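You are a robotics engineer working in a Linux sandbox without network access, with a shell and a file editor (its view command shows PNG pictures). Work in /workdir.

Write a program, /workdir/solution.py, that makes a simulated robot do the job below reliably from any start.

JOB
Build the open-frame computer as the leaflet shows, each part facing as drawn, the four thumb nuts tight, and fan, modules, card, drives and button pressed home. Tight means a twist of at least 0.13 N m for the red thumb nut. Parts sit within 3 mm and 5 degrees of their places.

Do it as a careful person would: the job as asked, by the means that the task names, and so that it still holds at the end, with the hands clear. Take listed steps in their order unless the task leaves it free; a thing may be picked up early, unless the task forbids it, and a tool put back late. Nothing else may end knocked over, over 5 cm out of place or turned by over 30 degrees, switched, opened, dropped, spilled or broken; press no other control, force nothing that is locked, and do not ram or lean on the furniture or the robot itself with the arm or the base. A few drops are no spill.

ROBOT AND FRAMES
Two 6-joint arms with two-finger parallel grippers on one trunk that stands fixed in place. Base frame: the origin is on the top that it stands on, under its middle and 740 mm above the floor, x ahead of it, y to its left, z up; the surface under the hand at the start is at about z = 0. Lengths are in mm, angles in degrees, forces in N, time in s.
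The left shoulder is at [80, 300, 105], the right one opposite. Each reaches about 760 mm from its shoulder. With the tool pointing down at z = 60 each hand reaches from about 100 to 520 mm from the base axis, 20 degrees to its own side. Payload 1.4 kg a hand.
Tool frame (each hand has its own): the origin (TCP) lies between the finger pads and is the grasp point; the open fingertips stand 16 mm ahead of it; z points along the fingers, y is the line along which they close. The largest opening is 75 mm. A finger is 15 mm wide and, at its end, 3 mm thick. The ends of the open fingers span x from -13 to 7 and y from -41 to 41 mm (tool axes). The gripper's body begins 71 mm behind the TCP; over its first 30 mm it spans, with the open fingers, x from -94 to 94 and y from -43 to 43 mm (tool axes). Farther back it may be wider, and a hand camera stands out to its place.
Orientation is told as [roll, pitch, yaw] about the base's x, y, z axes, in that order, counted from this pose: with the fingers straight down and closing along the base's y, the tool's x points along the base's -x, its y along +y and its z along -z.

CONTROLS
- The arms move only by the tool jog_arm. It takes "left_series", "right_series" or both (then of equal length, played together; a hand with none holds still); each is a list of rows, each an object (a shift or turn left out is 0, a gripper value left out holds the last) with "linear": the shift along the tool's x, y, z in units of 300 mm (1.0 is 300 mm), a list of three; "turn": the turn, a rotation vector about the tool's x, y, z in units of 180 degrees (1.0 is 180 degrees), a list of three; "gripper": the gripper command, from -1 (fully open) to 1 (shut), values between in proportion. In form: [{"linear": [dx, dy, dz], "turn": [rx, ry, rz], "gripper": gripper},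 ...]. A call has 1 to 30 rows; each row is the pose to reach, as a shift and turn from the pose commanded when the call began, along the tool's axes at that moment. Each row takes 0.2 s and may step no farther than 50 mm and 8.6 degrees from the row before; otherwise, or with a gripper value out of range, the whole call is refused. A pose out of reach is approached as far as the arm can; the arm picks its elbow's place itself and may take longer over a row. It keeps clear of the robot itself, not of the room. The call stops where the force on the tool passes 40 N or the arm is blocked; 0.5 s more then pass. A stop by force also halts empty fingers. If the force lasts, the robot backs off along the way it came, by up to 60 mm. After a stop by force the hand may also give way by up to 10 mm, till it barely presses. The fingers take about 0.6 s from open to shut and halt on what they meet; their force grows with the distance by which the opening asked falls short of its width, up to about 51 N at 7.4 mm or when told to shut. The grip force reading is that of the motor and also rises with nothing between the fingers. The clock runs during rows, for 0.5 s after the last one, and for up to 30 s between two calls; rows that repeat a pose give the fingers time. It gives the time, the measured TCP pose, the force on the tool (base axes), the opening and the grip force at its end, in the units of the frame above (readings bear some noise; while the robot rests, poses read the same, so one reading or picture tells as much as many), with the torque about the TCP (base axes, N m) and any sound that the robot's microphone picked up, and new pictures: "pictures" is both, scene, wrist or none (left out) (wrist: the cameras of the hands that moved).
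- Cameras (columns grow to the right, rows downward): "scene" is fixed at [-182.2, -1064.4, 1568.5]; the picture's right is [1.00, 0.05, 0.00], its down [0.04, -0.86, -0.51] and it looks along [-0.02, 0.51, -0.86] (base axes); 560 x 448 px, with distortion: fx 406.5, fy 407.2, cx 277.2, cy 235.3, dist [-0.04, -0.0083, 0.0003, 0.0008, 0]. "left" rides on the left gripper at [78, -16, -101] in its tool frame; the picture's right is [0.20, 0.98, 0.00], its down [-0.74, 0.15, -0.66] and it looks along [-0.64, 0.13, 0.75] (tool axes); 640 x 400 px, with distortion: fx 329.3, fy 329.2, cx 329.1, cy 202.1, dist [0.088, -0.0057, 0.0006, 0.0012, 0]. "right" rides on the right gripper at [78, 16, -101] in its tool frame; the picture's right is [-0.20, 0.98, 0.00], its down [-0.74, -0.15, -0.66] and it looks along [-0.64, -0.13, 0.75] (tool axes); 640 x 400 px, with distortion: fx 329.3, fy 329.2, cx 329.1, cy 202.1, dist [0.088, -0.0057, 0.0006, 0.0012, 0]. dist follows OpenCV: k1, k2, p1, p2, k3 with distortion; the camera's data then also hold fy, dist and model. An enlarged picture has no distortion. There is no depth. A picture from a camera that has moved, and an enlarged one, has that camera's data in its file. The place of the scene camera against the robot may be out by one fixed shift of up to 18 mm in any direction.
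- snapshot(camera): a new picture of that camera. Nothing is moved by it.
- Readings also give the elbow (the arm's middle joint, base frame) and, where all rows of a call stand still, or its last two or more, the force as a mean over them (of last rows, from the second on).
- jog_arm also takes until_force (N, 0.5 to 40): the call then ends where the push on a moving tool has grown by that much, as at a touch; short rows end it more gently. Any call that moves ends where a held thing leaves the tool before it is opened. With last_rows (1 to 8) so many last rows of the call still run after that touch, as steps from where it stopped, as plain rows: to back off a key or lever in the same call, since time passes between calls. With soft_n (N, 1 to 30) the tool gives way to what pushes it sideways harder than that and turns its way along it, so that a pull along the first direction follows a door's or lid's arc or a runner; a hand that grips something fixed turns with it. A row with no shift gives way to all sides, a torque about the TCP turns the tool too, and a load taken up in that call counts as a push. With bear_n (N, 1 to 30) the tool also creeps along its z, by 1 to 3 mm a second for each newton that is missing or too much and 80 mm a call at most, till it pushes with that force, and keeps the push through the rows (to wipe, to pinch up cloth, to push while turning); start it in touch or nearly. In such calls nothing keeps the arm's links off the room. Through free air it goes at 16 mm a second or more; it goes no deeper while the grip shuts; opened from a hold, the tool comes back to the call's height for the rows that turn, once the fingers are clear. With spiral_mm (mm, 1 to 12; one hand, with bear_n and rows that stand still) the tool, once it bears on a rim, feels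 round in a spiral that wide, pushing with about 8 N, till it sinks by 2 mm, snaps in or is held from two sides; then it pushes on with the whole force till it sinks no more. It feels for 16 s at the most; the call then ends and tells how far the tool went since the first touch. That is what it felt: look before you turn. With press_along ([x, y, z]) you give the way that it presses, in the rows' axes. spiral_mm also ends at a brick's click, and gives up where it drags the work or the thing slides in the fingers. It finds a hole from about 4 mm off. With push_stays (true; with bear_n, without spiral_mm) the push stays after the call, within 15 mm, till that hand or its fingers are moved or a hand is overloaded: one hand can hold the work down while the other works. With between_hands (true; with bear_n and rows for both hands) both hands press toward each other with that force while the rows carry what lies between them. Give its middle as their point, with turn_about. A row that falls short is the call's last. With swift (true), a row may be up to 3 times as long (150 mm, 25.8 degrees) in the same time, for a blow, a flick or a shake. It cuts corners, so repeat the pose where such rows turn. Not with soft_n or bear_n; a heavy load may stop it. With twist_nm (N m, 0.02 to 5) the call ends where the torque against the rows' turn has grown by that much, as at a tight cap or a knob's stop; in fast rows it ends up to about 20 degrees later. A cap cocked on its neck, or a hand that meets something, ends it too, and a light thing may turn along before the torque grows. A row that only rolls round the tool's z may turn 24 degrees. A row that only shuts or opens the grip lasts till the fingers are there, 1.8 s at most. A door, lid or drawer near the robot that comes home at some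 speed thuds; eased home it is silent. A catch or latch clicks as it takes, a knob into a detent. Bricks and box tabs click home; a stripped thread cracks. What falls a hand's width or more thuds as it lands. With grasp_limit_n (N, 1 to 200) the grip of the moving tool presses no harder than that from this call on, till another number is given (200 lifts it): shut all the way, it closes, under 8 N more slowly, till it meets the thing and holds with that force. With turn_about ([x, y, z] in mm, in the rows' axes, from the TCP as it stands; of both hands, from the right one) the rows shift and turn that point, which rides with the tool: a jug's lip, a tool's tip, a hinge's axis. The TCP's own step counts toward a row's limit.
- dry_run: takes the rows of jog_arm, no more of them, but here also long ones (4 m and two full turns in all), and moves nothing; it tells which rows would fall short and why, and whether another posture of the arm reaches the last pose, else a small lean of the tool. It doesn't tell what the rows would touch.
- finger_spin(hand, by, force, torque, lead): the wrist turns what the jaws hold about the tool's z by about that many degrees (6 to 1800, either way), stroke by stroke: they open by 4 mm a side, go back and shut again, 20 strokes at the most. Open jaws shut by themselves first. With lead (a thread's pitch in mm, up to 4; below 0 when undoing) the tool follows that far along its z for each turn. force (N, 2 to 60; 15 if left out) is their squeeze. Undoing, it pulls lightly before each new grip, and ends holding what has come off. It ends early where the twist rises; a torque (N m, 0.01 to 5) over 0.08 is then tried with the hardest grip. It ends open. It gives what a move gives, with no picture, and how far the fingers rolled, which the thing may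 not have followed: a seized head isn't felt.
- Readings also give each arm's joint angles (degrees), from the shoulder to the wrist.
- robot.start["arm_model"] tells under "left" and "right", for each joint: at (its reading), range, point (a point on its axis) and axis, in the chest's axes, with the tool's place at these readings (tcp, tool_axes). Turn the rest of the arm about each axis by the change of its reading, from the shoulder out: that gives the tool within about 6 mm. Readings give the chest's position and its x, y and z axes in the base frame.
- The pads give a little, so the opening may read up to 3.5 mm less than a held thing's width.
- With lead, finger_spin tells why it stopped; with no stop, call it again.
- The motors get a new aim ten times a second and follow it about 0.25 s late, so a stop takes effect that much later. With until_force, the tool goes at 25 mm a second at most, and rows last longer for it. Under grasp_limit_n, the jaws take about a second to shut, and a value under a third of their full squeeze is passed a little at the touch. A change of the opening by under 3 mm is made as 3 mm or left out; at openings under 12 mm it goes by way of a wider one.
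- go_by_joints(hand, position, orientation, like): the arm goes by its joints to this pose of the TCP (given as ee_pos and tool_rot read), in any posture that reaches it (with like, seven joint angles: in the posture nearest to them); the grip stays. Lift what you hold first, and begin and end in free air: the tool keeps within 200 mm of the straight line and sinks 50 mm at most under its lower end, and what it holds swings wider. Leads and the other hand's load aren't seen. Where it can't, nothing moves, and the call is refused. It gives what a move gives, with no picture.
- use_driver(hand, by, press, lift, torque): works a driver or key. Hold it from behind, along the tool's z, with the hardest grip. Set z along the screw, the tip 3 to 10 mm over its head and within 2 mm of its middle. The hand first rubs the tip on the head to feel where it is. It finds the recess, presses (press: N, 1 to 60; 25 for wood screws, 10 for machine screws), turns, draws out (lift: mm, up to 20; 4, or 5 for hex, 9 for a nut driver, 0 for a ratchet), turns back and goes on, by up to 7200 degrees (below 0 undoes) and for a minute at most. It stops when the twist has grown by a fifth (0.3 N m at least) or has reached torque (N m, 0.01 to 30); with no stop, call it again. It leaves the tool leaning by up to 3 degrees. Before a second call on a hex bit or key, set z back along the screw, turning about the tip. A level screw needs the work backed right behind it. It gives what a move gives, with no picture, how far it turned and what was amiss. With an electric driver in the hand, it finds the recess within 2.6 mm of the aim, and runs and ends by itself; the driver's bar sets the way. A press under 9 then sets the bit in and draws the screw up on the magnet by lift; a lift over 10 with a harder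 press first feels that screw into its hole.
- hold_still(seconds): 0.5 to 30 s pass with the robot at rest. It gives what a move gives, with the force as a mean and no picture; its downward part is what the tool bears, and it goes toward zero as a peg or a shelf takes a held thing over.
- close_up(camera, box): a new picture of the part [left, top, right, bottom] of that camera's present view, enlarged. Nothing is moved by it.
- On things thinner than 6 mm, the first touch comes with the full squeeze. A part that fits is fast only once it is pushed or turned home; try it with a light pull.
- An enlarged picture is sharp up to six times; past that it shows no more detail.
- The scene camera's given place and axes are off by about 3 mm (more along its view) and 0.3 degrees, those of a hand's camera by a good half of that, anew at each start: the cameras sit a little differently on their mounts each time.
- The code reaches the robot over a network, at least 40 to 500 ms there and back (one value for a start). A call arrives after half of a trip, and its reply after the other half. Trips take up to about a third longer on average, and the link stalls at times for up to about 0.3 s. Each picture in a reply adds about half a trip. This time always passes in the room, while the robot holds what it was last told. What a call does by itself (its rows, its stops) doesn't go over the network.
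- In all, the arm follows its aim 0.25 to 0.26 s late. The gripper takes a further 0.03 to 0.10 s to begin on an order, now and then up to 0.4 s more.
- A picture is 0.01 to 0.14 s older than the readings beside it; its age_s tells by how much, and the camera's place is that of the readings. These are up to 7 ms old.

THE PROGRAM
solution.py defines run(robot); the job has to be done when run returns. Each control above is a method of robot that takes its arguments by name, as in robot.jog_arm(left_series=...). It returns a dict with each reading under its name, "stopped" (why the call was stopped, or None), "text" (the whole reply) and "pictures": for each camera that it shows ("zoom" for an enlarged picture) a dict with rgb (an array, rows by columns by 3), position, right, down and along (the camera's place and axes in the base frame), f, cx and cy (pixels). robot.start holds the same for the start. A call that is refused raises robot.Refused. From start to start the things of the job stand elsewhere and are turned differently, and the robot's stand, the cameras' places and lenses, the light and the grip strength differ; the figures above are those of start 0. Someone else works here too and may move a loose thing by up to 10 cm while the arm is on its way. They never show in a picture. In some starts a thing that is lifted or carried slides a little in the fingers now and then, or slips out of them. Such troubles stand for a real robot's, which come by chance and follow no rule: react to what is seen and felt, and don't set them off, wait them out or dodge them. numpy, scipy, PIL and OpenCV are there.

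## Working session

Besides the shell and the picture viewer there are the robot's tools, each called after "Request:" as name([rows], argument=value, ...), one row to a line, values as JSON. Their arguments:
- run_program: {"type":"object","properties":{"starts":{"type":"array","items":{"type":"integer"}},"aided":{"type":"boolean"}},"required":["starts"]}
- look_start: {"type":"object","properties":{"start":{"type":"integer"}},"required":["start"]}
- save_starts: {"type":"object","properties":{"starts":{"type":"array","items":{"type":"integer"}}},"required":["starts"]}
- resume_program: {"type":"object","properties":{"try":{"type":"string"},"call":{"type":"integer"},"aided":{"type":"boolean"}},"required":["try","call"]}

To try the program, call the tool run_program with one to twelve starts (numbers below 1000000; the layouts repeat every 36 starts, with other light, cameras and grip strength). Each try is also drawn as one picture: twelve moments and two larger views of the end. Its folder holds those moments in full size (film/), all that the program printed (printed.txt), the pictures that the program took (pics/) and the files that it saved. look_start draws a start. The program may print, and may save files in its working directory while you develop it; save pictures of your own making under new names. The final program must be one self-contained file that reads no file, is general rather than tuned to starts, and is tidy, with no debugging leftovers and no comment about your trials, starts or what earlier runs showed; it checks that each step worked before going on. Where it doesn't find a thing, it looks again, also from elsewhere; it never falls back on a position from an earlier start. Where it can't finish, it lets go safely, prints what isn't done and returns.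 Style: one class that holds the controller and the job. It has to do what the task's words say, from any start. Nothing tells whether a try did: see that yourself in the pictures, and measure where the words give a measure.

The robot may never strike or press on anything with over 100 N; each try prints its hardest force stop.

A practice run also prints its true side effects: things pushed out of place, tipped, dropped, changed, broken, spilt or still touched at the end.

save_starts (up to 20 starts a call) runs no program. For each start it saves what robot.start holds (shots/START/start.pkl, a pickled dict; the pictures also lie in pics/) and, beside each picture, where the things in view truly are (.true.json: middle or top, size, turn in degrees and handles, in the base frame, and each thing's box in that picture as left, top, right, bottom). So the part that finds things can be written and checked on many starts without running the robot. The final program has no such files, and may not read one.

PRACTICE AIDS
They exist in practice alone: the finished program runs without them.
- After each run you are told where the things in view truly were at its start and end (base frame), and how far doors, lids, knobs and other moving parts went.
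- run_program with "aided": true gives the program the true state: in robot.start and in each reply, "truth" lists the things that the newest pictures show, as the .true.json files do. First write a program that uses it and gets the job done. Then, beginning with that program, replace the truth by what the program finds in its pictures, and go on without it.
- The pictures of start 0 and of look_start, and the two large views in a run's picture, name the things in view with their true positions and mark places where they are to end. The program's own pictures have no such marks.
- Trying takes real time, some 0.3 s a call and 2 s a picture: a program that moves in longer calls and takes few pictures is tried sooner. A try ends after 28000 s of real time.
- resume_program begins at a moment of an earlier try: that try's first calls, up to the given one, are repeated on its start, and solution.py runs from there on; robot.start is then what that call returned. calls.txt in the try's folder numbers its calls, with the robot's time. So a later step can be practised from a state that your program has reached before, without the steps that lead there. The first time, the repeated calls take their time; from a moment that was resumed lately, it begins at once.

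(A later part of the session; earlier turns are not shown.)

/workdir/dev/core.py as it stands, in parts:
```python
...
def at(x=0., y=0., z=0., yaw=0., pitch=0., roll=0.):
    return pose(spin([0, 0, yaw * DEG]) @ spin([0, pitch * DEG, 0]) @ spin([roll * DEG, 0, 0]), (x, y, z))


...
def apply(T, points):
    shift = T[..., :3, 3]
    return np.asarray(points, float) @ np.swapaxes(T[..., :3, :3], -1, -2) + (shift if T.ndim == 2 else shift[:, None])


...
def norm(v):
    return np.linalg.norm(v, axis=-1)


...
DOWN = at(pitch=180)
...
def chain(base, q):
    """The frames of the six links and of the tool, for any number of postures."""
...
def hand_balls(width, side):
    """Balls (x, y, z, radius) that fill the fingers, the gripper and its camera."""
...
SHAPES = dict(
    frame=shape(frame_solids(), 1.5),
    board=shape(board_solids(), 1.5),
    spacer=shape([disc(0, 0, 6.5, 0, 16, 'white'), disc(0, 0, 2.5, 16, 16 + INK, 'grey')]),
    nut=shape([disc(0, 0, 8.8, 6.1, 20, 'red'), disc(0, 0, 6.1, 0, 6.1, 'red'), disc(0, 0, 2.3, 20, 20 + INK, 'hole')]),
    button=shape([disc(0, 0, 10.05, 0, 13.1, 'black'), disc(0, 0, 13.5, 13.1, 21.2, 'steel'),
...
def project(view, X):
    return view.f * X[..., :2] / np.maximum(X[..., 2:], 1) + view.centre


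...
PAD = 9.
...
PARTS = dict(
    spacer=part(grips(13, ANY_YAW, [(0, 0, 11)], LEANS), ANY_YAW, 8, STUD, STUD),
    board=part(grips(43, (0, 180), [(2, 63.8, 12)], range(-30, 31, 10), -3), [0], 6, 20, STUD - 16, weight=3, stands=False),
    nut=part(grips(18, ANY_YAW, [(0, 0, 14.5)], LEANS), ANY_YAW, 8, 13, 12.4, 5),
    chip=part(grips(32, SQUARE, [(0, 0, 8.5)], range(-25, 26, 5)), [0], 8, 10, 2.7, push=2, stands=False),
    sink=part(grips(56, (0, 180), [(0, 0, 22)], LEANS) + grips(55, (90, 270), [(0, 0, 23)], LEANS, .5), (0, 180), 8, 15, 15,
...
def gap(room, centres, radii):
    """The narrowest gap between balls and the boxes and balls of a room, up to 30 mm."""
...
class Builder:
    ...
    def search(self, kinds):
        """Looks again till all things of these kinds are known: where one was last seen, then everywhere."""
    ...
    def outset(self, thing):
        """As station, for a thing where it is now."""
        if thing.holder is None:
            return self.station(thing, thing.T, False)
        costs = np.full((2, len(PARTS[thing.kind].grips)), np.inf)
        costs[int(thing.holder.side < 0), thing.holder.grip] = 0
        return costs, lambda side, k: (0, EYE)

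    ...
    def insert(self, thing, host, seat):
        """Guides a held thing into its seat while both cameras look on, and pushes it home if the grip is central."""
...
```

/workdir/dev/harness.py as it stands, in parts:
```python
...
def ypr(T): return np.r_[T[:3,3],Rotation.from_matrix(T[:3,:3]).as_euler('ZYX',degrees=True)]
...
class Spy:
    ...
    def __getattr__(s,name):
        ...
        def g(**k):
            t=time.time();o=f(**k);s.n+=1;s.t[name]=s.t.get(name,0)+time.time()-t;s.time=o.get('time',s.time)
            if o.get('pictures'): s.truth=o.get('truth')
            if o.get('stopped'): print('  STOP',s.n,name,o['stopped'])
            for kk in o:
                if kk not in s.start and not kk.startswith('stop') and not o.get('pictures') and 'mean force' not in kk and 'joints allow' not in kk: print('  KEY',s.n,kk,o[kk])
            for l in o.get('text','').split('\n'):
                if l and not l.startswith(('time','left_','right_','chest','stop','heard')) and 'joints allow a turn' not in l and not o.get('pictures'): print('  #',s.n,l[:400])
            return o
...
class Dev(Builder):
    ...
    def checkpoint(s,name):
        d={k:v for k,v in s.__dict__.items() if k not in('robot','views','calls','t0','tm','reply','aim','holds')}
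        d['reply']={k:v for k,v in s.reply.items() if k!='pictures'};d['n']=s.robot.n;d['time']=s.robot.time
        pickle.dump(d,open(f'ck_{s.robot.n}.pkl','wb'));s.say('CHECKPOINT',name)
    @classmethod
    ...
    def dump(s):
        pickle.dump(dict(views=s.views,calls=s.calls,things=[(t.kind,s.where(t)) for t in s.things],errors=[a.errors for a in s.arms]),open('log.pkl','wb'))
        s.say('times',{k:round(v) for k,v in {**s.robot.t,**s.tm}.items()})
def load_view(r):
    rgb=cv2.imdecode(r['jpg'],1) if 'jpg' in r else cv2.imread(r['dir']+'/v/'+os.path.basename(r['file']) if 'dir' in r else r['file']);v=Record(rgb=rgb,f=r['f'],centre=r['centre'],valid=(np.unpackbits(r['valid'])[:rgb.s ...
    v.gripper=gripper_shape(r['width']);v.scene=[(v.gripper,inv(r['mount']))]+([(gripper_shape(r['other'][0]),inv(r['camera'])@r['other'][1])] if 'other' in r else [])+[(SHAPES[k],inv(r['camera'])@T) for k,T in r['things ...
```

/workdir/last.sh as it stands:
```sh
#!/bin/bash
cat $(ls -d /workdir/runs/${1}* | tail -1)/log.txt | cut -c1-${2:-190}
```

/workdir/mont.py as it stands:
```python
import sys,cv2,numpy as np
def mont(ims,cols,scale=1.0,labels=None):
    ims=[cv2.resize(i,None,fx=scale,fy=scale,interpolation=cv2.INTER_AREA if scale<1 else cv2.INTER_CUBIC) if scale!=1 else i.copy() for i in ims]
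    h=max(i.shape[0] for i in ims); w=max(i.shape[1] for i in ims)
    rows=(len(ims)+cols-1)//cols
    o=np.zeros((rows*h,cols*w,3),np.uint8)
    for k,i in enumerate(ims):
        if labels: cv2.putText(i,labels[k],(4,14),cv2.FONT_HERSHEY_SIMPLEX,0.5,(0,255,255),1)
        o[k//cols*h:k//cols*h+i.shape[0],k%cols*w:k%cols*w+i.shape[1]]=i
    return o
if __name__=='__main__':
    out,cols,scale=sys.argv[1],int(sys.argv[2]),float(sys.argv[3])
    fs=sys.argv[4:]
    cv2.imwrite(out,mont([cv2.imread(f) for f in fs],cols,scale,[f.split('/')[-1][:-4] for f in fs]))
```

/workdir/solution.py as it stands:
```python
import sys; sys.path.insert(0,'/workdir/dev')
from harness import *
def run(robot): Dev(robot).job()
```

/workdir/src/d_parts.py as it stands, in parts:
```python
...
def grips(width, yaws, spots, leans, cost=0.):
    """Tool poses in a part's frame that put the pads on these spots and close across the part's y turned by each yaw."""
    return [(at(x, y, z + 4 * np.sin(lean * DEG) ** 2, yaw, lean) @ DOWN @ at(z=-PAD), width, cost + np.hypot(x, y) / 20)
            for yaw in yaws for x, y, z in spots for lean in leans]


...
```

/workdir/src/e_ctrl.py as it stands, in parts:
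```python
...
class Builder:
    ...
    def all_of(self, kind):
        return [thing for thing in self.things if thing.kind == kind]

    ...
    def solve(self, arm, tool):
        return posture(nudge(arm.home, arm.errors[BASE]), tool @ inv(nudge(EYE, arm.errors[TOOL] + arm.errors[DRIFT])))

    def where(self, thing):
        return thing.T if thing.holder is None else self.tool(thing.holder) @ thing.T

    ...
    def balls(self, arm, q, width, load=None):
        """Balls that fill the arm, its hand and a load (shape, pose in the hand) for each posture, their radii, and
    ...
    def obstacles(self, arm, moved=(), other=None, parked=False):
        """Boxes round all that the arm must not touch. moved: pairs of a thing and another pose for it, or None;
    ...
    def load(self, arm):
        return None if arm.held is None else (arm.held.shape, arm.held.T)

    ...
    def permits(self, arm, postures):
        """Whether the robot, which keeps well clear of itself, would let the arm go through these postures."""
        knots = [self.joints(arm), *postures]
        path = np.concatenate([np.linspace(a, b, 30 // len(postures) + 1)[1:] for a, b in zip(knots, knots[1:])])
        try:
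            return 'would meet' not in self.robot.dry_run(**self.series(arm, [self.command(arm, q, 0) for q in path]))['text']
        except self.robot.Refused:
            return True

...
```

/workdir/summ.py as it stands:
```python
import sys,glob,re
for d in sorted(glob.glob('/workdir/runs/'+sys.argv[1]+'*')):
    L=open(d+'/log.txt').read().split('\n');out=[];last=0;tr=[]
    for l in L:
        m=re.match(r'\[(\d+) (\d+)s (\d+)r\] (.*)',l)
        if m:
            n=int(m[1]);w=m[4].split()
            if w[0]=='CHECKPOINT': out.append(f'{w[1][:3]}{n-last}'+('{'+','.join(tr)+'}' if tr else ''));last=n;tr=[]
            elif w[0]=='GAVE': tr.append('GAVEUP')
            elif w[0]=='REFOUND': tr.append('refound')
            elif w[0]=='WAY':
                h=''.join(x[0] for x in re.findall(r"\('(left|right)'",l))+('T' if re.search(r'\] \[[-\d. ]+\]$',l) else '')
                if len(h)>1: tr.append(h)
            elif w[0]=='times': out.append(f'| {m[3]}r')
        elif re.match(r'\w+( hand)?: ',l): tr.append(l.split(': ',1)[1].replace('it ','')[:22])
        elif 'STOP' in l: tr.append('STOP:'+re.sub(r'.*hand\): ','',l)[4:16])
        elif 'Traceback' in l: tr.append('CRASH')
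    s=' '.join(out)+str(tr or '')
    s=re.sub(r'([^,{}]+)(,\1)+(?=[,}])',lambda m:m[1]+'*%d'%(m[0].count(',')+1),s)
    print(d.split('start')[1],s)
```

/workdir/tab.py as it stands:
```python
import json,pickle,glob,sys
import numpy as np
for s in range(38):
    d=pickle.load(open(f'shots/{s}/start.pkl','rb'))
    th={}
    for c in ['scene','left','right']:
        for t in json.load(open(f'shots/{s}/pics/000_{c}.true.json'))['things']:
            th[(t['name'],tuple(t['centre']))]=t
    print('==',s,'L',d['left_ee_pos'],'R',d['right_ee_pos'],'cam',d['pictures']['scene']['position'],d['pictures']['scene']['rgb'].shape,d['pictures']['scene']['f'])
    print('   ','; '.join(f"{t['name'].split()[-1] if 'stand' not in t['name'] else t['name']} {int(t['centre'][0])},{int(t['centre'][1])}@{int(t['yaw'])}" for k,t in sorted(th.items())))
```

Request:
run_program(starts=[57,51], aided=true)

```text
start 57: the program ran to its end; ended at 2743 s after 1797 calls; force stops 0; side effects: none; picture: runs/040_start57/film.png
truly, at the start (base frame, mm): open frame middle [304.0, 52.0, 23.0], turned -88.0 degrees; green motherboard middle [305.0, 353.0, 36.0], turned -89.0 degrees; white spacer middle [496.0, -165.0, 8.0], turned 57.0 degrees; white spacer middle [415.0, -162.0, 8.0], turned 138.0 degrees; heat sink middle [179.0, -282.0, 18.0], turned 96.0 degrees; red thumb nut middle [393.0, -204.0, 10.0], turned -73.0 degrees; red thumb nut middle [389.0, -319.0, 10.0], turned -37.0 degrees; heat sink fan middle [272.0, 607.0, 8.0], turned 88.0 degrees; ram module middle [529.0, 335.0, 21.0], turned -121.0 degrees; ram module middle [562.0, 315.0, 21.0], turned -121.0 degrees; graphics card middle [280.0, -466.0, 42.0], turned -117.0 degrees; solid-state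 drive middle [409.0, 527.0, 54.0], turned -111.0 degrees; solid-state drive middle [423.0, 565.0, 54.0], turned -111.0 degrees; start button middle [483.0, -120.0, 12.0], turned 91.0 degrees; chip stand middle [282.0, -230.0, 7.0], turned -76.0 degrees; module stand middle [546.0, 325.0, 5.0], turned -121.0 degrees
truly, at the end (base frame, mm): open frame middle [303.0, 52.0, 23.0], turned -88.0 degrees; green motherboard middle [301.0, 105.0, 48.0], turned -88.0 degrees; white spacer middle [381.0, 12.0, 24.0], turned -120.0 degrees; cpu chip middle [310.0, 83.0, 39.0], turned -88.0 degrees; heat sink middle [311.0, 83.0, 59.0], turned -88.0 degrees; red thumb nut middle [382.0, 12.0, 44.0], turned -160.0 degrees; red thumb nut middle [311.0, 28.0, 58.0], turned 14.0 degrees; heat sink fan middle [311.0, 83.0, 79.0], turned 2.0 degrees; graphics card middle [310.0, 174.0, 72.0], turned -88.0 degrees; solid-state drive middle [346.0, -40.0, 66.0], turned -88.0 degrees; solid-state drive middle [348.0, -80.0, 66.0], turned -88.0 degrees; card stand middle [284.0, -469.0, 8.0], turned -117.0 degrees; motherboard rest middle [305.0, 353.0, 10.0], turned -89.0 degrees; drive stand middle [416.0, 546.0, 11.0], turned -111.0 degrees; chip stand middle [279.0, -235.0, 7.0], turned -76.0 degrees; module stand middle [545.0, 325.0, 5.0], turned -122.0 degrees

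start 51: the program ran to its end; ended at 1219 s after 602 calls; force stops 0; side effects: none; picture: runs/040_start51/film.png
truly, at the start (base frame, mm): open frame middle [220.0, 209.0, 23.0], turned -89.0 degrees; green motherboard middle [180.0, 504.0, 36.0], turned -89.0 degrees; cpu chip middle [290.0, -28.0, 16.0], turned -90.0 degrees; heat sink middle [278.0, -182.0, 18.0], turned -71.0 degrees; red thumb nut middle [355.0, 233.0, 10.0], turned 91.0 degrees; red thumb nut middle [482.0, -96.0, 10.0], turned -173.0 degrees; heat sink fan middle [221.0, 782.0, 8.0], turned -164.0 degrees; ram module middle [335.0, 536.0, 21.0], turned -79.0 degrees; ram module middle [372.0, 543.0, 21.0], turned -79.0 degrees; graphics card middle [219.0, -326.0, 42.0], turned -89.0 degrees; solid-state drive middle [205.0, 653.0, 54.0], turned -82.0 degrees; solid-state drive middle [199.0, 692.0, 54.0], turned -82.0 degrees; start button middle [169.0, -39.0, 12.0], turned -142.0 degrees; computer leaflet middle [516.0, 166.0, 133.0], turned -89.0 degrees; card stand middle [222.0, -328.0, 8.0], turned -89.0 degrees; module stand middle [353.0, 540.0, 5.0], turned -79.0 degrees
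truly, at the end (base frame, mm): open frame middle [220.0, 209.0, 23.0], turned -89.0 degrees; green motherboard middle [180.0, 504.0, 36.0], turned -89.0 degrees; white spacer middle [141.0, 354.0, 24.0], turned -70.0 degrees; white spacer middle [295.0, 356.0, 24.0], turned 69.0 degrees; heat sink middle [278.0, -182.0, 18.0], turned -71.0 degrees; heat sink fan middle [221.0, 782.0, 8.0], turned -164.0 degrees; ram module middle [335.0, 536.0, 21.0], turned -79.0 degrees; ram module middle [372.0, 543.0, 21.0], turned -79.0 degrees; graphics card middle [219.0, -326.0, 42.0], turned -89.0 degrees; solid-state drive middle [205.0, 653.0, 54.0], turned -82.0 degrees; solid-state drive middle [199.0, 692.0, 54.0], turned -82.0 degrees; start button middle [169.0, -39.0, 12.0], turned -142.0 degrees; card stand middle [222.0, -328.0, 8.0], turned -89.0 degrees; module stand middle [353.0, 540.0, 5.0], turned -79.0 degrees; drive stand middle [202.0, 672.0, 11.0], turned -82.0 degrees; computer leaflet middle [516.0, 166.0, 133.0], turned -89.0 degrees
```

```bash
cd /workdir && python summ.py 040
```

```text
51 sur352 spa73 spa58 spa67 spa44{is out of reach*12,GAVEUP} | 672r
57 sur152 spa80 spa50 spa59 spa59 boa67 nut195 nut196 chi64 sin68 nut176 nut180 fan53 mod76 mod63 car41 but96 dri63 dri51 | 1655r
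```

```bash
cd /workdir && ./last.sh 040_start57 150 | grep -v "^  #" | awk '/CHECKPOINT fan/{p=1} p' | grep -v "settled\|CHECK\|pressed"; ./last.sh 040_start51 150 | grep -v "^  #" | tail -22 | head -12;  ./last.sh 040_start51 | tail -1; ./last.sh 040_start57 | grep CHECKPOINT | tr '\n' ' ' | sed 's/CHECKPOINT//g'; nproc; uptime
```

```text
[1399 2139s 1250r] WAY module [ 579.  329. -120.] 9.6 [('left', 164, [36, 0, 26, 0, 0, 0])] 
  KEY 1401 every row is in reach 
  KEY 1404 every row is in reach 
  KEY 1421 every row is in reach 
  KEY 1425 every row is in reach 
[1446 2207s 1294r]   dipped module [-0.06 -0.31  5.77 -0.76  0.8   0.07] F [-1.8, 1.4, 4.4] w 5.6 v355
[1450 2212s 1299r]   down module [ 0.05 -0.3   4.93 -0.84  1.    0.07] F [-1.5, 0.6, 3.9] w 5.6 v357
[1454 2217s 1303r]   released module [-0.08 -0.2   4.95 -0.71  1.1   0.21] F [0.3, 1.6, -1.9] w 13.6 v359
  KEY 1456 every row is in reach 
  KEY 1459 every row is in reach 
[1469 2240s 1313r]   regrip module [-0.02  0.43  4.99 -1.05  1.09  0.56] F [-0.3, -0.5, 0.2] w 5.9 v363
  KEY 1471 heard snap
[1475 2249s 1319r]   home module [-0.72 -0.27  0.38 -2.8   0.44  0.22] F [-0.8, -0.5, -0.5] w 13.9 v364
[1475 2249s 1319r] DONE module est [-0.72 -0.27  0.38 -2.8   0.44  0.22] true [] True
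[1475 2249s 1319r] WAY module [ 545.  350. -120.] 9.6 [('left', 136, [18, 0, 26, 0, 10, 0])] 
  KEY 1477 every row is in reach 
  KEY 1491 every row is in reach 
  KEY 1495 every row is in reach 
[1510 2301s 1357r]   dipped module [ 0.06 -0.34  6.04 -0.8   1.   -0.13] F [-0.7, 0.9, 5.1] w 5.9 v379
[1514 2306s 1363r]   down module [-0.12 -0.26  5.18 -0.82  1.52  0.01] F [-1.3, 1.3, 4.2] w 5.9 v381
[1518 2311s 1367r]   released module [ 0.01 -0.21  5.22 -0.75  1.55  0.02] F [-0.4, 0.6, -0.3] w 13.9 v383
  KEY 1520 every row is in reach 
  KEY 1523 every row is in reach 
[1532 2333s 1376r]   regrip module [-0.12  0.59  5.02 -0.94  1.49  0.19] F [-0.1, -0.2, 0.6] w 5.9 v387
  KEY 1534 heard snap
[1538 2342s 1382r]   home module [-0.69 -0.25  0.47 -1.98  0.5  -0.02] F [-0.6, -0.7, -0.9] w 13.6 v388
[1538 2342s 1382r] DONE module est [-0.69 -0.25  0.47 -1.98  0.5  -0.02] true [array([ 8.92,  0.14, -0.17, -0.65])] True
[1538 2342s 1382r] WAY card [ 312. -461. -116.] 5.0 [('right', 94, [0, 0, 58, 90, -50, 0])] 
  KEY 1540 every row is in reach 
  KEY 1545 every row is in reach 
  KEY 1559 every row is in reach 
[1572 2397s 1414r]   dipped card [-0.24 -0.32  7.94 -0.56 -0.58  0.3 ] F [-0.8, -6.9, -1.4] w 17.7 v398
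  KEY 1574 heard snap
[1576 2403s 1420r]   down card [-0.15 -0.67 -0.22  0.04  0.27 -0.29] F [2.9, 7.4, -2.8] w 17.7 v399
[1579 2408s 1423r]   released card [-0.26 -0.42 -0.07 -0.08  0.41 -0.26] F [0.7, -4.5, -1.6] w 24.5 v400
[1579 2408s 1423r] DONE card est [-0.26 -0.42 -0.07 -0.08  0.41 -0.26] true [] True
[1579 2408s 1426r] WAY button [ 506. -108.   62.] 1.3 [('right', 5, [0, 0, 22, 0, -10, 0])] 
  KEY 1581 every row is in reach 
  KEY 1598 every row is in reach 
  KEY 1601 every row is in reach 
[1621 2467s 1457r]   dipped button [-0.55  0.28  5.19  1.12  1.35  2.6 ] F [-1.9, -1.0, -0.3] w 25.4 v417
[1628 2476s 1465r]   down button [-0.29  0.11  1.5  -0.66 -0.55 -0.28] F [0.3, -0.1, 2.5] w 25.4 v419
[1641 2488s 1479r]   dipped button [-0.67  0.15  4.96  1.26  1.28  4.67] F [-1.9, -0.9, -0.6] w 25.4 v429
[1648 2498s 1488r]   down button [-0.17  0.21  1.55 -0.63 -0.74 -0.14] F [1.1, 2.1, 3.2] w 25.4 v431
[1652 2503s 1491r]   released button [ 0.13  0.4   1.27  0.41 -0.27 -0.15] F [0.1, -1.1, -1.0] w 34.4 v433
  KEY 1654 every row is in reach 
  KEY 1658 every row is in reach 
[1669 2542s 1517r]   regrip button [  0.27   0.24   1.26  -0.3   -0.39 120.25] F [0.6, 0.1, 0.6] w 25.4 v437
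  KEY 1673 heard snap
[1675 2551s 1522r]   home button [ -0.25  -0.03   0.09   0.59  -0.33 120.15] F [-1.0, -0.8, -2.0] w 34.4 v438
[1675 2551s 1522r] DONE button est [ 0.1   0.23  0.09  0.01 -0.56  0.15] true [] True
[1675 2551s 1522r] WAY drive [ 422.  541. -110.] 2.7 [('left', 68, [0, 0, 88, 90, -30, 0])] 
  KEY 1677 every row is in reach 
  KEY 1682 every row is in reach 
  KEY 1697 every row is in reach 
  KEY 1701 every row is in reach 
[1728 2628s 1583r]   dipped drive [-0.26  0.1  19.73 -0.5   1.21 -0.1 ] F [-0.3, 0.9, 0.1] w 6.2 v457
  KEY 1731 heard snap
[1734 2637s 1593r]   down drive [ 0.2  -0.11  0.52 -0.14  0.36 -0.07] F [-0.9, 1.4, 3.5] w 6.2 v459
[1738 2642s 1596r]   released drive [ 0.08 -0.03  0.49 -0.03  0.29 -0.17] F [-1.0, 0.7, -2.1] w 13.9 v461
[1738 2642s 1596r] DONE drive est [ 0.08 -0.03  0.49 -0.03  0.29 -0.17] true [] True
[1738 2642s 1596r] WAY drive [ 436.  578. -110.] 3.5 [('left', 66, [0, 0, 88, 90, -40, 0])] 
  KEY 1740 every row is in reach 
  KEY 1744 every row is in reach 
  KEY 1760 every row is in reach 
  KEY 1764 every row is in reach 
[1778 2711s 1638r]   dipped drive [ 0.61 -0.01 19.28 -0.46  1.17 -0.35] F [-0.6, 1.8, 0.8] w 6.2 v476
  KEY 1782 heard snap
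[1785 2720s 1647r]   down drive [ 0.62 -0.12  0.7   0.2  -0.01  0.05] F [0.4, -0.6, 4.1] w 6.2 v478
[1789 2725s 1650r]   released drive [ 0.18 -0.06  0.65  0.04  0.11  0.1 ] F [0.7, -0.8, 0.2] w 13.9 v480
[1789 2725s 1650r] DONE drive est [ 0.18 -0.06  0.65  0.04  0.11  0.1 ] true [] True
  KEY 1791 every row is in reach 
  KEY 1796 every row is in reach 
[1797 2743s 1655r] times {'go_by_joints': 56, 'close_up': 213, 'jog_arm': 985, 'dry_run': 16, 'snapshot': 55, 'route': 12, 'fit': 151}
spacer: it is out of reach
[566 1089s 586r] WAY spacer [65. 11.  3.] inf [('left', 0, [0, 0, 14, 0, -60, 0])] 
spacer: it is out of reach
[570 1102s 597r] WAY spacer [65. 11.  3.] inf [('left', 0, [0, 0, 14, 0, -60, 0])] 
spacer: it is out of reach
[574 1117s 610r] WAY spacer [65. 11.  3.] inf [('left', 0, [0, 0, 14, 0, -60, 0])] 
spacer: it is out of reach
[578 1133s 621r] WAY spacer [65. 11.  3.] inf [('left', 0, [0, 0, 14, 0, -60, 0])] 
spacer: it is out of reach
[582 1148s 633r] WAY spacer [65. 11.  3.] inf [('left', 0, [0, 0, 14, 0, -60, 0])] 
spacer: it is out of reach
[586 1164s 646r] WAY spacer [65. 11.  3.] inf [('left', 0, [0, 0, 14, 0, -60, 0])] 
[602 1219s 672r] times {'go_by_joints': 58, 'close_up': 33, 'jog_arm': 196, 'dry_run': 17, 'snapshot': 48, 'route': 7, 'fit': 11}
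[152 281s 161r]  survey [232 382s 223r]  spacer [282 454s 262r]  spacer [341 527s 303r]  spacer [400 601s 347r]  spacer [467 693s 401r]  board [662 998s 593r]  nut [858 1298s 781r]  nut [922 1384s 827r]  chip [990 1481s 877r]  sink [1166 1776s 1036r]  nut [1346 2063s 1202r]  nut [1399 2139s 1249r]  fan [1475 2249s 1319r]  module [1538 2342s 1382r]  module [1579 2408s 1424r]  card [1675 2551s 1522r]  button [1738 2642s 1596r]  drive [1789 2725s 1650r]  drive 2
 22:56:24 up  6:22,  0 users,  load average: 0.53, 0.37, 0.51
```

View /workdir/runs/040_start57/film.png

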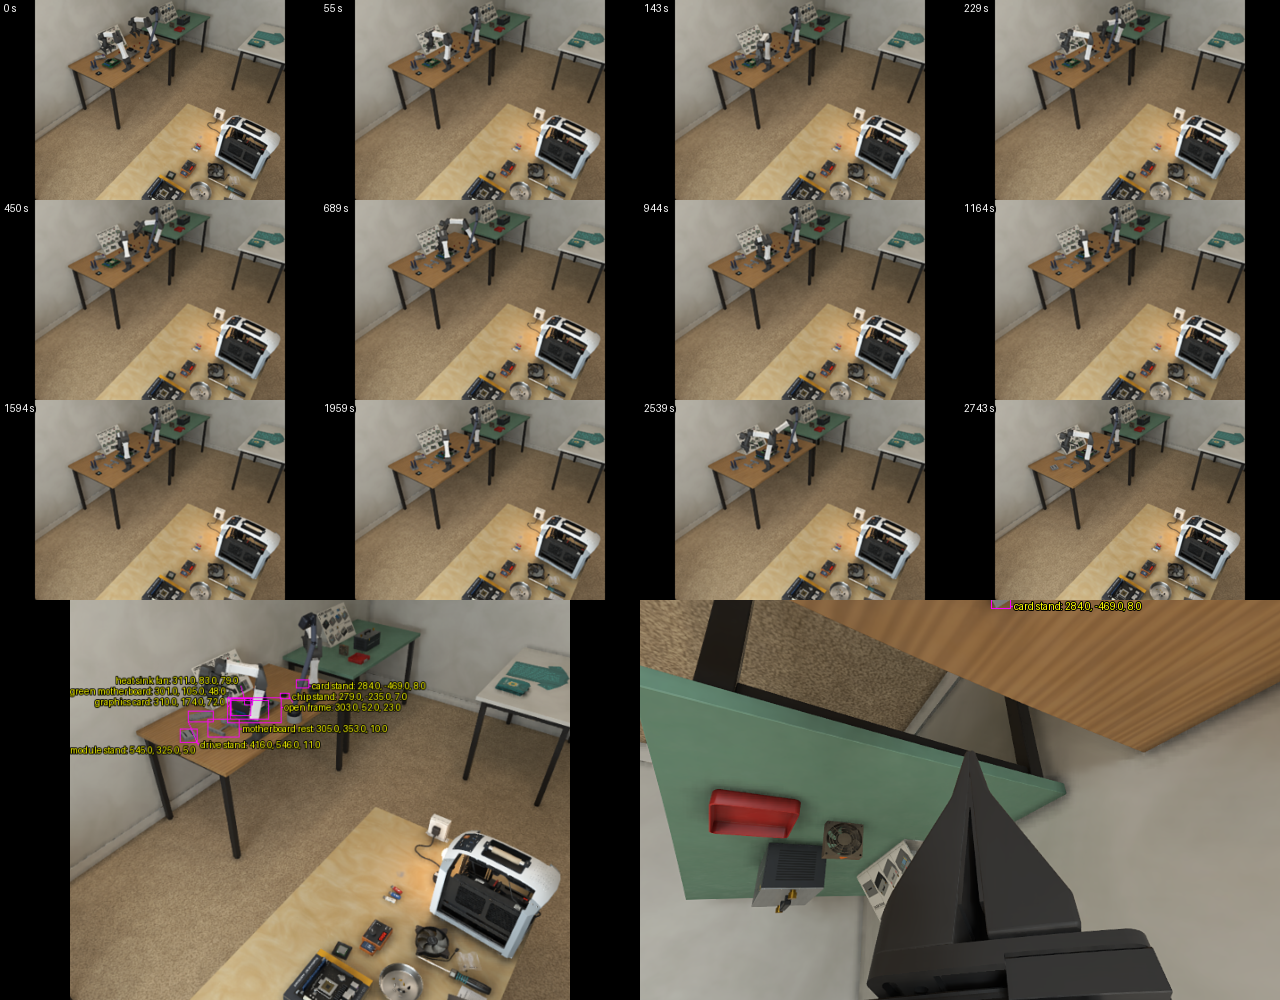

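```bash
cd /workdir && sed -i "s/if kk not in s.start and not kk.startswith('stop')/if kk not in s.start and 'every row' not in kk and not kk.startswith('stop')/" dev/harness.py && ls runs/040_start51/*.pkl && cat > dev/off.py <<'E'
import sys;sys.path.insert(0,'/workdir/dev')
from harness import *
import glob
def offline(run,n):
    s=Dev.__new__(Dev);d=pickle.load(open(glob.glob(f'/workdir/runs/{run}*')[0]+f'/ck_{n}.pkl','rb'));s.__dict__.update(d)
    for t in s.things: t.shape=SHAPES[t.kind]
    s.say=print;s.tm={};s.holds=[];return s
def gd(kind,k): return ypr(PARTS[kind].grips[k]@at(z=PAD)@DOWN).round().astype(int).tolist()
E
cat > /tmp/t.py <<'E'
from off import *
s=offline('040_start51',550)
t=[t for t in s.all_of('spacer') if not t.placed][0];print(ypr(t.T))
c,cr=s.outset(t)
for side in (0,1):
    ks=np.flatnonzero(c[side]<np.inf);ok=[k for k in ks if cr(side,k)[0]<np.inf]
    print(side,len(ks),len(ok),[(gd('spacer',k)[3:5],round(c[side,k]+cr(side,k)[0],1)) for k in ok[:12]])
    arm=s.arms[side];room=s.obstacles(arm,[(t,t.T)],parked=True);res=[]
    for k in ks:
        q=s.solve(arm,at(z=2)@t.T@PARTS['spacer'].grips[k]);ce,r,own=s.balls(arm,q,29)
        g=[gap(room,ce[0][j:j+1],r[j:j+1]) for j in range(2,len(r))];j=np.argmin(g)
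        res.append((round(min(g),1),j+2,ce[0][j+2].round().tolist(),round(own[0],1),gd('spacer',k)[3:5]))
    print(sorted(res,reverse=True)[:5])
for o in s.things: print(o.kind,ypr(o.T)[[0,1,3]].round(),end='; ')
E
PYTHONPATH=dev python /tmp/t.py
```

```text
runs/040_start51/ck_352.pkl
runs/040_start51/ck_425.pkl
runs/040_start51/ck_483.pkl
runs/040_start51/ck_550.pkl
runs/040_start51/ck_594.pkl
runs/040_start51/log.pklTraceback (most recent call last):
  File "/tmp/t.py", line 1, in <module>
    from off import *
  File "/workdir/dev/off.py", line 2, in <module>
    from harness import *
  File "/workdir/dev/harness.py", line 4, in <module>
    import core
  File "/workdir/dev/core.py", line 12, in <module>
    import cv2
ModuleNotFoundError: No module named 'cv2'
```

```bash
cd /workdir && sed -i '1i import sys;sys.path.insert(0,"/workdir/dev")' /tmp/t.py && python /tmp/t.py
```

```text
[65.31 10.63  0.    3.31  0.02 -0.04]
0 163 0 []
[(np.float64(-4.0), np.int64(75), [56.0, 38.0, 116.0], np.float64(119.6), [180, -40]), (np.float64(-5.5), np.int64(95), [64.0, -9.0, 150.0], np.float64(92.8), [30, 30]), (np.float64(-6.1), np.int64(76), [165.0, 44.0, 25.0], np.float64(129.5), [0, 40]), (np.float64(-10.6), np.int64(95), [59.0, -8.0, 150.0], np.float64(109.4), [15, 30]), (np.float64(-10.9), np.int64(75), [50.0, 35.0, 116.0], np.float64(110.0), [-165, -40])]
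1 152 0 []
[(np.float64(-2.6), np.int64(95), [67.0, 30.0, 150.0], np.float64(97.4), [-45, 30]), (np.float64(-6.1), np.int64(76), [165.0, 44.0, 25.0], np.float64(150.5), [0, 40]), (np.float64(-6.6), np.int64(85), [61.0, -34.0, 134.0], np.float64(101.5), [135, -50]), (np.float64(-7.4), np.int64(75), [143.0, -60.0, 25.0], np.float64(114.0), [-30, 40]), (np.float64(-7.8), np.int64(95), [62.0, 30.0, 150.0], np.float64(113.7), [-30, 30])]
board [182. 503. -91.]; module [377. 538. -80.]; module [338. 531. -80.]; drive [210. 652. -84.]; drive [206. 691. -83.]; nut [351. 227.  96.]; frame [215. 206. -91.]; nut [373. -14.  92.]; button [157. -41. 169.]; spacer [294. 352. -16.]; spacer [139. 354. 164.]; spacer [65. 11.  3.]; chip [279. -34. -92.]; card [ 204. -333.  -90.]; sink [ 263. -188.  107.]; spacer [292. 162. -91.]; nut [ 471. -107.   89.]; leaflet [513. 158. -88.]; board_stand [182. 503. -91.]; module_stand [357. 535. -80.]; drive_stand [208. 672. -83.]; chip_stand [280. -34. -92.]; card_stand [ 204. -332.  -89.]; 
```

```bash
cd /workdir && ls runs/039_start49; cat runs/039_start49/solution.py 2>/dev/null | head -40; cut -c1-330 runs/039_start49/log.txt runs/039_start49/printed.txt 2>/dev/null | head -30; python tab.py 2>/dev/null | head -5
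```

```text
calls.txt
dry.pkl
film
film.png
log.txt
pics
printed.txt
solution.py
import sys; sys.path.insert(0,'/workdir/dev')
from harness import *
def run(robot):
    b=Dev(robot);out=[];rng=np.random.default_rng(1)
    for arm in b.arms:
        b.sync(arm);b.set_fingers(arm,30);b.follow(arm,[b.parking(arm)]);b.sync(arm)
    for arm in b.arms:
        n=0
        while n<330:
            T=at(*rng.uniform([-40,-330,15],[230,330,rng.choice([40,250])]),rng.uniform(-180,180))@at(pitch=rng.uniform(0,60))@at(yaw=rng.uniform(-180,180))@DOWN
            q=posture(arm.home,T)
            if not (np.all(q>LOW+4) and np.all(q<HIGH-4)): continue
            mid=np.array([q[0]*.6,-10,5,70,0,q[5]]);Q=np.r_[np.linspace(arm.cmd,mid,11)[1:],np.linspace(mid,q,21)[1:]]
            o=chain(arm.home,arm.cmd)[6];rows=[dict(linear=(s[:3]/300).tolist(),turn=(s[3:]/np.pi).tolist()) for s in [between(o,X) for X in chain(arm.home,Q)[:,6]]]
            n+=1
            try: r=robot.dry_run(**{arm.name+'_series':rows})
            except robot.Refused as e: print('ref',e);continue
            out.append((arm.side,Q,r['text']))
    pickle.dump(out,open('dry.pkl','wb'))
== 0 L [398.2, 293.1, 121.7] R [187.4, -631.0, 116.8] cam [ -182.2 -1064.4  1568.5] (448, 560, 3) 406.5
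    card stand 189,-757@-68; chip 336,-502@-59; drive stand 430,222@-104; card 185,-756@-68; motherboard 292,39@-90; sink 328,-620@-84; fan 91,90@33; frame 342,-252@-88; module 528,7@-65; module 562,24@-65; nut 432,-557@-86; nut 473,-615@-132; drive 425,202@-104; drive 435,241@-104; button 134,-496@-113; spacer 194,-620@-143
== 1 L [187.1, 630.7, 107.0] R [398.3, -294.8, 121.3] cam [-327.5 1654.3 1488.9] (448, 560, 3) 336.3
    card stand 210,-307@-61; leaflet 608,84@-95; drive stand 445,649@-96; card 207,-308@-61; motherboard 293,508@-91; sink 234,-87@-96; fan 255,705@-70; module stand 530,451@-64; frame 313,190@-90; module 513,443@-64; module 547,459@-64; nut 367,-199@108; nut 453,-246@94; drive 443,629@-96; drive 447,669@-96; spacer 419,-171@-85
== 2 L [397.3, 293.6, 113.0] R [252.1, -482.9, 122.4] cam [ -490.3 -1067.1  1432.1] (448, 560, 3) 367.4
```

```bash
cd /workdir && cat > /tmp/t.py <<'E'
import sys;sys.path.insert(0,"/workdir/dev")
from off import *
import re
D=pickle.load(open('runs/039_start49/dry.pkl','rb'))
c=Counter(re.sub(r'[-\d.]+','#',t)[:200] for _,_,t in D)
for k,v in c.most_common(6): print(v,k)
print([t for _,_,t in D if 'would meet' in t][:3])
E
python /tmp/t.py
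```

```text
277 every row is in reach
14 right hand would fall short: row #, #, #, #, # (row #: the arm would meet the robot's body; short by # mm and # degrees; no clear posture reaches the last pose from here)
13 right hand would fall short: row #, #, #, #, #, #, # (row #: the arm would meet the robot's body; short by # mm and # degrees; no clear posture reaches the last pose from here)
12 left hand would fall short: row #, #, #, #, # (row #: the arm would meet the robot's body; short by # mm and # degrees; no clear posture reaches the last pose from here)
12 left hand would fall short: row #, #, #, #, #, # (row #: the arm would meet the robot's body; short by # mm and # degrees; no clear posture reaches the last pose from here)
11 left hand would fall short: row #, #, #, # (row #: the arm would meet the robot's body; short by # mm and # degrees; no clear posture reaches the last pose from here)
["left hand would fall short: row 29, 30 (row 29: the arm would meet the robot's body; short by 17.0 mm and 3.0 degrees; no clear posture reaches the last pose from here)", 'left hand would fall short: row 27, 28, 29, 30 (row 27: the arm would meet the other arm; short by 8.0 mm and 2.0 degrees; no clear posture reaches the last pose from here; it does with the tool turned by [-3.0, -15.0, -2.0] degrees about the base axes)', "left hand would fall short: row 24, 25, 26, 27, 28, 29, 30 (row 24: the arm would meet the robot's body; short by 12.0 mm and 2.0 degrees; no clear posture reaches the last pose from here)"]
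```

```bash
cd /workdir && cat > /tmp/t.py <<'E'
import sys;sys.path.insert(0,"/workdir/dev")
from off import *
import re
from scipy.optimize import differential_evolution
D=pickle.load(open('runs/039_start49/dry.pkl','rb'))
print(Counter(re.search(r"\(row \d+: ([^;]*)",t)[1] for _,_,t in D if 'short' in t))
S=[]
def pts(side,q):
    fr=chain(at(60,300*side,105),q);h=hand_balls(30,side)
    X=apply(inv(fr[1])@fr[6],h[:,:3]);own=(norm(X-np.clip(X,0,[0,0,264]))-h[:,3]).min()-52
    return fr,own
for side,Q,t in D:
    m=re.search(r"\(row (\d+): ([^;]*)",t)
    if m is None: S.append((side,Q[-1],1))
    elif 'body' in m[2]:
        k=int(m[1])-1;S+= [(side,Q[k],0),(side,Q[k-1],1)]
F=[];Y=[];SD=[]
for side,q,ok in S:
    fr,own=pts(side,q)
    F.append(fr);Y.append(ok);SD.append(side)
F=np.array(F);Y=np.array(Y);SD=np.array(SD);print(len(Y),Y.mean())
pickle.dump((F,Y,SD),open('/tmp/kc.pkl','wb'))
H={s:hand_balls(30,s) for s in(1,-1)}
X=np.array([np.r_[apply(f[6],H[s][:,:3]),[(f[l]@np.r_[p,1.])[:3] for l,p,_ in ARM_BALLS[3:]]] for f,s in zip(F,SD)]);R=np.r_[H[1][:,3],[r for _,_,r in ARM_BALLS[3:]]]
grp=np.r_[np.where(H[1][:,2]>-15,0,np.where(H[1][:,2]>-70,1,2)),[4]*len(ARM_BALLS[3:])];grp[len(H[1])-2:len(H[1])]=3
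def dist(p):
    r=R+np.r_[0,p[6:10]][grp]
    mast=norm(X-np.clip(X,[p[0],0,p[5]],[p[0],0,900]))-p[1]-r
    bar=norm(X-np.clip(X,[p[2],-p[10],p[3]],[p[2],p[10],p[3]]))-p[4]-r
    base=norm(np.abs(X)*[0,1,0]+X*[1,0,1]-np.clip(np.abs(X)*[0,1,0]+X*[1,0,1],[60,300,0],[60,300,p[12]]))-p[11]-r
    return np.stack([mast.min(1),bar.min(1),base.min(1)])
def cost(p):
    d=dist(p).min(0);return np.minimum(np.log1p(np.exp(-(2*Y-1)*d/2)),5).sum()
b=[(-60,30),(20,120),(-40,60),(40,200),(0,100),(-50,250),(-20,20),(-20,25),(-40,20),(-20,20),(100,300),(20,100),(0,120)]
r=differential_evolution(cost,b,maxiter=45,popsize=7,seed=0,tol=1e-3,polish=True);p=r.x;d=dist(p)
print(r.fun,p.round(1),((d.min(0)>0)!=Y).sum(),np.bincount(d.argmin(0)[Y==0]))
bad=((d.min(0)>0)!=Y);print(np.c_[Y[bad],d.T[bad],F[bad,6,:3,3]].round()[:25])
E
time python /tmp/t.py
```

```text
Counter({"the arm would meet the robot's body": 235, 'joint 4 at its end (1 is at the shoulder)': 110, 'joint 6 at its end (1 is at the shoulder)': 18, 'the arm would meet the other arm': 16, 'joint 4, 6 at its end (1 is at the shoulder)': 3, "the arm can't take that pose from this posture": 1})
747 0.6854082998661312
568.7501832380556 [-56.7  32.1  60.   97.4   0.2  80.4  -7.6 -18.3 -18.2 -19.6 272.9  69.1 119.9] 180 [ 34  90 111]
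[[   0.   57.    4.   82.   54.  -32.   29.]
 [   1.   92.   -0.   -1.   89.  136.   98.]
 [   1.  214.   38.  -18.  134.  185.   69.]
 [   0.   37.    1.   91.   42.   -8.   57.]
 [   1.  155.   23.   -9.  136.  203.   57.]
 [   0.   35.    7.   94.   37.  -15.  117.]
 [   1.    6.   -5.   32.  126. -135.   55.]
 [   0.  299.  144.   28.   58.  421.   23.]
 [   0.   84.   20.   37.   92. -174.   31.]
 [   1.  150.   15.  -10.   83.  177.   75.]
 [   0.  169.   44.    3.   94.  159.   37.]
 [   1.   75.   -4.   45.   54.  165.   20.]
 [   0.  189.   44.   29.   93.  187.   47.]
 [   0.  174.   39.   23.  113.  195.   40.]
 [   0.  307.  139.   19.   63.  408.   11.]
 [   1.   -3.   15.   88.   93.  -56.  118.]
 [   0.   63.    2.   86.   50.   21.   58.]
 [   0.  105.   20.   33.   90.  166.   20.]
 [   0.  213.   62.    1.  199.  248.   48.]
 [   1.   76.   -1.   93.  149.   37.   50.]
 [   0.  136.   25.   24.   88.  188.   39.]
 [   0.   98.   19.    7.  128. -230.   36.]
 [   0.  268.  112.   21.  -38.  318.   23.]
 [   0.    9.   22.  100.   13.  -58.   59.]
 [   1.  163.   23.   -2.   17.  204.  119.]]
real	2m9.235s
user	1m36.884s
sys	0m31.457s
```

```bash
cd /workdir && cat > /tmp/t.py <<'E'
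import sys;sys.path.insert(0,"/workdir/dev")
from off import *
import re
D=pickle.load(open('runs/039_start49/dry.pkl','rb'));rows=[]
for side,Q,t in D:
    m=re.search(r"\(row (\d+): ([^;]*); short by ([\d.]+)",t)
    if m and 'body' in m[2]:
        k=int(m[1])-1;f0,f1=chain(at(60,300*side,105),Q[k-1:k+1]);step=norm(f1[6][:3,3]-f0[6][:3,3]);u=np.clip(1-float(m[3])/step,0,1)
        f=chain(at(60,300*side,105),Q[k-1]+u*(Q[k]-Q[k-1]));h=hand_balls(30,side);X=apply(inv(f[1])@f[6],h[:,:3]);own=(norm(X-np.clip(X,0,[0,0,264]))-h[:,3]).min()
        P=apply(f[6],[(0,0,0),(-44,0,-90),(-44,0,-166),(78,-16*side,-101)])*[1,side,1]
        if abs(P[0,1])<130: rows.append(np.r_[P.ravel(),own,step,float(m[3])])
rows=np.array(rows);np.set_printoptions(threshold=99999);print(rows[np.argsort(rows[:,2])].round().astype(int)[::2])
E
python /tmp/t.py
```

```text
[[ 62 -13  25 126 -17 103 148  -1 174  18  33 137 215  15   4]
 [ 84 -67  36  90   1 110  61  43 166 -21 -53 108 201  12   4]
 [  2  97  40  36  66 129  37  65 205 -64 138 143 147  15  11]
 [ 30 -70  41  97 -64 115 118 -58 188 -18 -74 160 244  17  13]
 [144  34  45  83 -21 102  45 -37 166 111  85 158 139   9   6]
 [ 83  27  47  64  -6 139  58   2 215  82 116 139 135  12  12]
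 [147  38  47  97   9 130  82  10 204 172 104 155 176  11   7]
 [ -1 -88  52  74 -55 109 104 -29 174 -27 -75 177 246  18   4]
 [102  75  54  73  55 147  24  57 205 -19 107  83 157   9   7]
 [ 71 -26  56 143  22 105 176  53 166  59 -20 184 207  18  13]
 [ 92  49  57  70  -1 142  62  -7 217  88 119 165 123  11   6]
 [131 -80  59  86 -65 147  77 -30 214 171  23 126 248  15  12]
 [ 52  20  60 112  47 135 130  86 199  -1  93 152 175  15   3]
 [136  64  61 135  86 159 158 125 220 204 167  95 147  17  10]
 [ 97  32  64  65 -28 138  24 -43 200   2  79 136 154   8   9]
 [ 46 -33  67  71 -52 162 105 -37 228 107  62 130 185  19   8]
 [ 65 -33  69  57 -19 167  35  19 229 -11  64 106 201  13  12]
 [ 47 -26  70  78   9 158  78  58 216 -21  71 119 199  14  10]
 [ 42 -75  72  80 -27 151  75  14 215 -43 -34 159 231  16   5]
 [108   9  74 140  31 166 130  46 240  20   3 167 202  14  10]
 [ 55  25  77  65 -15 168  73 -11 244  49 108 175 135  14   6]
 [110  71  77  62  35 157  36  38 229  93 153 175 107  10   4]
 [ 47 -56  85  41 -57 185  22 -27 252 -20  40 138 221  14  11]
 [119 -91  85 104 -97 184  75 -74 250  33  -9 135 242  16   5]
 [ 48 -40  90  38 -28 189  -1 -17 253 -72 -40 135 229  11  12]
 [ 65  45  91 113  57 178 117  60 254  -2  18 197 175  15  14]
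 [107   9  94  59  24 181  45  61 246 134 119 156 159  12  12]
 [ 63 -21  99  58 -30 198  29 -15 267 -37  36 156 228  12   7]
 [ 64 -57 100  28 -29 190   1  21 240  21  64 109 193  11   5]
 [ 30 -43 103  48 -12 197  27  10 266 -72 -40 182 230  14  11]
 [ 40 -18 107 109  -6 178 134  18 246  -2  28 219 221  14   8]
 [ 42  68 108  42  23 197  46  21 273  37 145 210 108  18  10]
 [ 47  11 109  65  -5 206  62  12 280 -11  91 192 177  14  10]
 [ 88  10 111  44  -3 200  28  16 271 102 106 195 155  12   5]
 [ 90 -56 117  27 -27 190  -2  24 238  87  70 141 189  10   7]
 [ 40 -15 118  49 -38 215  61 -22 288  51  84 199 157  13   3]
 [118  29 121  94  26 219 100  47 291 171 119 196 178  15  10]
 [ 26  35 124  50  13 219  40  17 294 -56  76 213 195  17  15]
 [114 -13 126 127  -3 225 104  14 296   8  11 195 226  12   8]
 [ 36   3 127  74  38 213  73  52 287 -30 -26 234 188  15  13]
 [  6  74 134  14  54 232  -5  63 305 -81 130 211 174  11   4]
 [ 62  37 142  97  62 233  89  76 307 -22  27 239 185  13  14]
 [  5 -41 148 -19 -70 241 -15 -65 317  46  35 243 151  15  17]
 [ 42  59 157  17  68 254  23  97 323  95 158 221 134  15  14]
 [ 45 -47 168  90 -43 258  96 -20 330 -22  10 262 234  12   9]
 [ 74   6 172 103  31 264  91  51 337 -20  14 260 212  18  11]
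 [110 -34 207 102  37 277  63  85 322 -10  -7 247 228   6   9]]
```

```bash
cd /workdir && cat > /tmp/t.py <<'E'
import sys;sys.path.insert(0,"/workdir/dev")
from off import *
from mont import mont
ims=[]
for run in ('040_start51','040_start57'):
    D=pickle.load(open(f'runs/{run}/log.pkl','rb'));c=[]
    for i,r in enumerate(D['views']):
        if r['f']>400: continue
        X=apply(inv(r['camera']),[(0,0,0),(0,0,120)]);u=r['f']*X[:,:2]/np.maximum(X[:,2:],1)+r['centre']
        if X[:,2].min()>50 and np.all(u>15) and np.all(u<[660,420]): c.append((norm(X[0]),i))
    for _,i in sorted(c)[:3]:
        r=D['views'][i];v=load_view(r);o=(255*(v.rgb[...,::-1]/255.)**.6).astype(np.uint8)
        for z in (0,50,100,150,200):
            a=np.linspace(0,6.3,60)
            for p in project(v,apply(inv(r['camera']),np.c_[40*np.cos(a),40*np.sin(a),z+0*a])): cv2.circle(o,tuple(p.round().astype(int).tolist()),1,(0,255,255),-1)
        ims.append(np.ascontiguousarray(o[::-1,::-1]));print(run,i,r['camera'][:3,3].round())
cv2.imwrite('/tmp/m.png',mont(ims,3,.7,['']*len(ims)))
E
python /tmp/t.py
```

```text
040_start51 26 [-55. -98. 276.]
040_start51 10 [-56.  95. 279.]
040_start51 25 [103. -98. 267.]
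040_start57 26 [-56. -96. 277.]
040_start57 10 [-55.  98. 279.]
040_start57 25 [103. -96. 269.]
```

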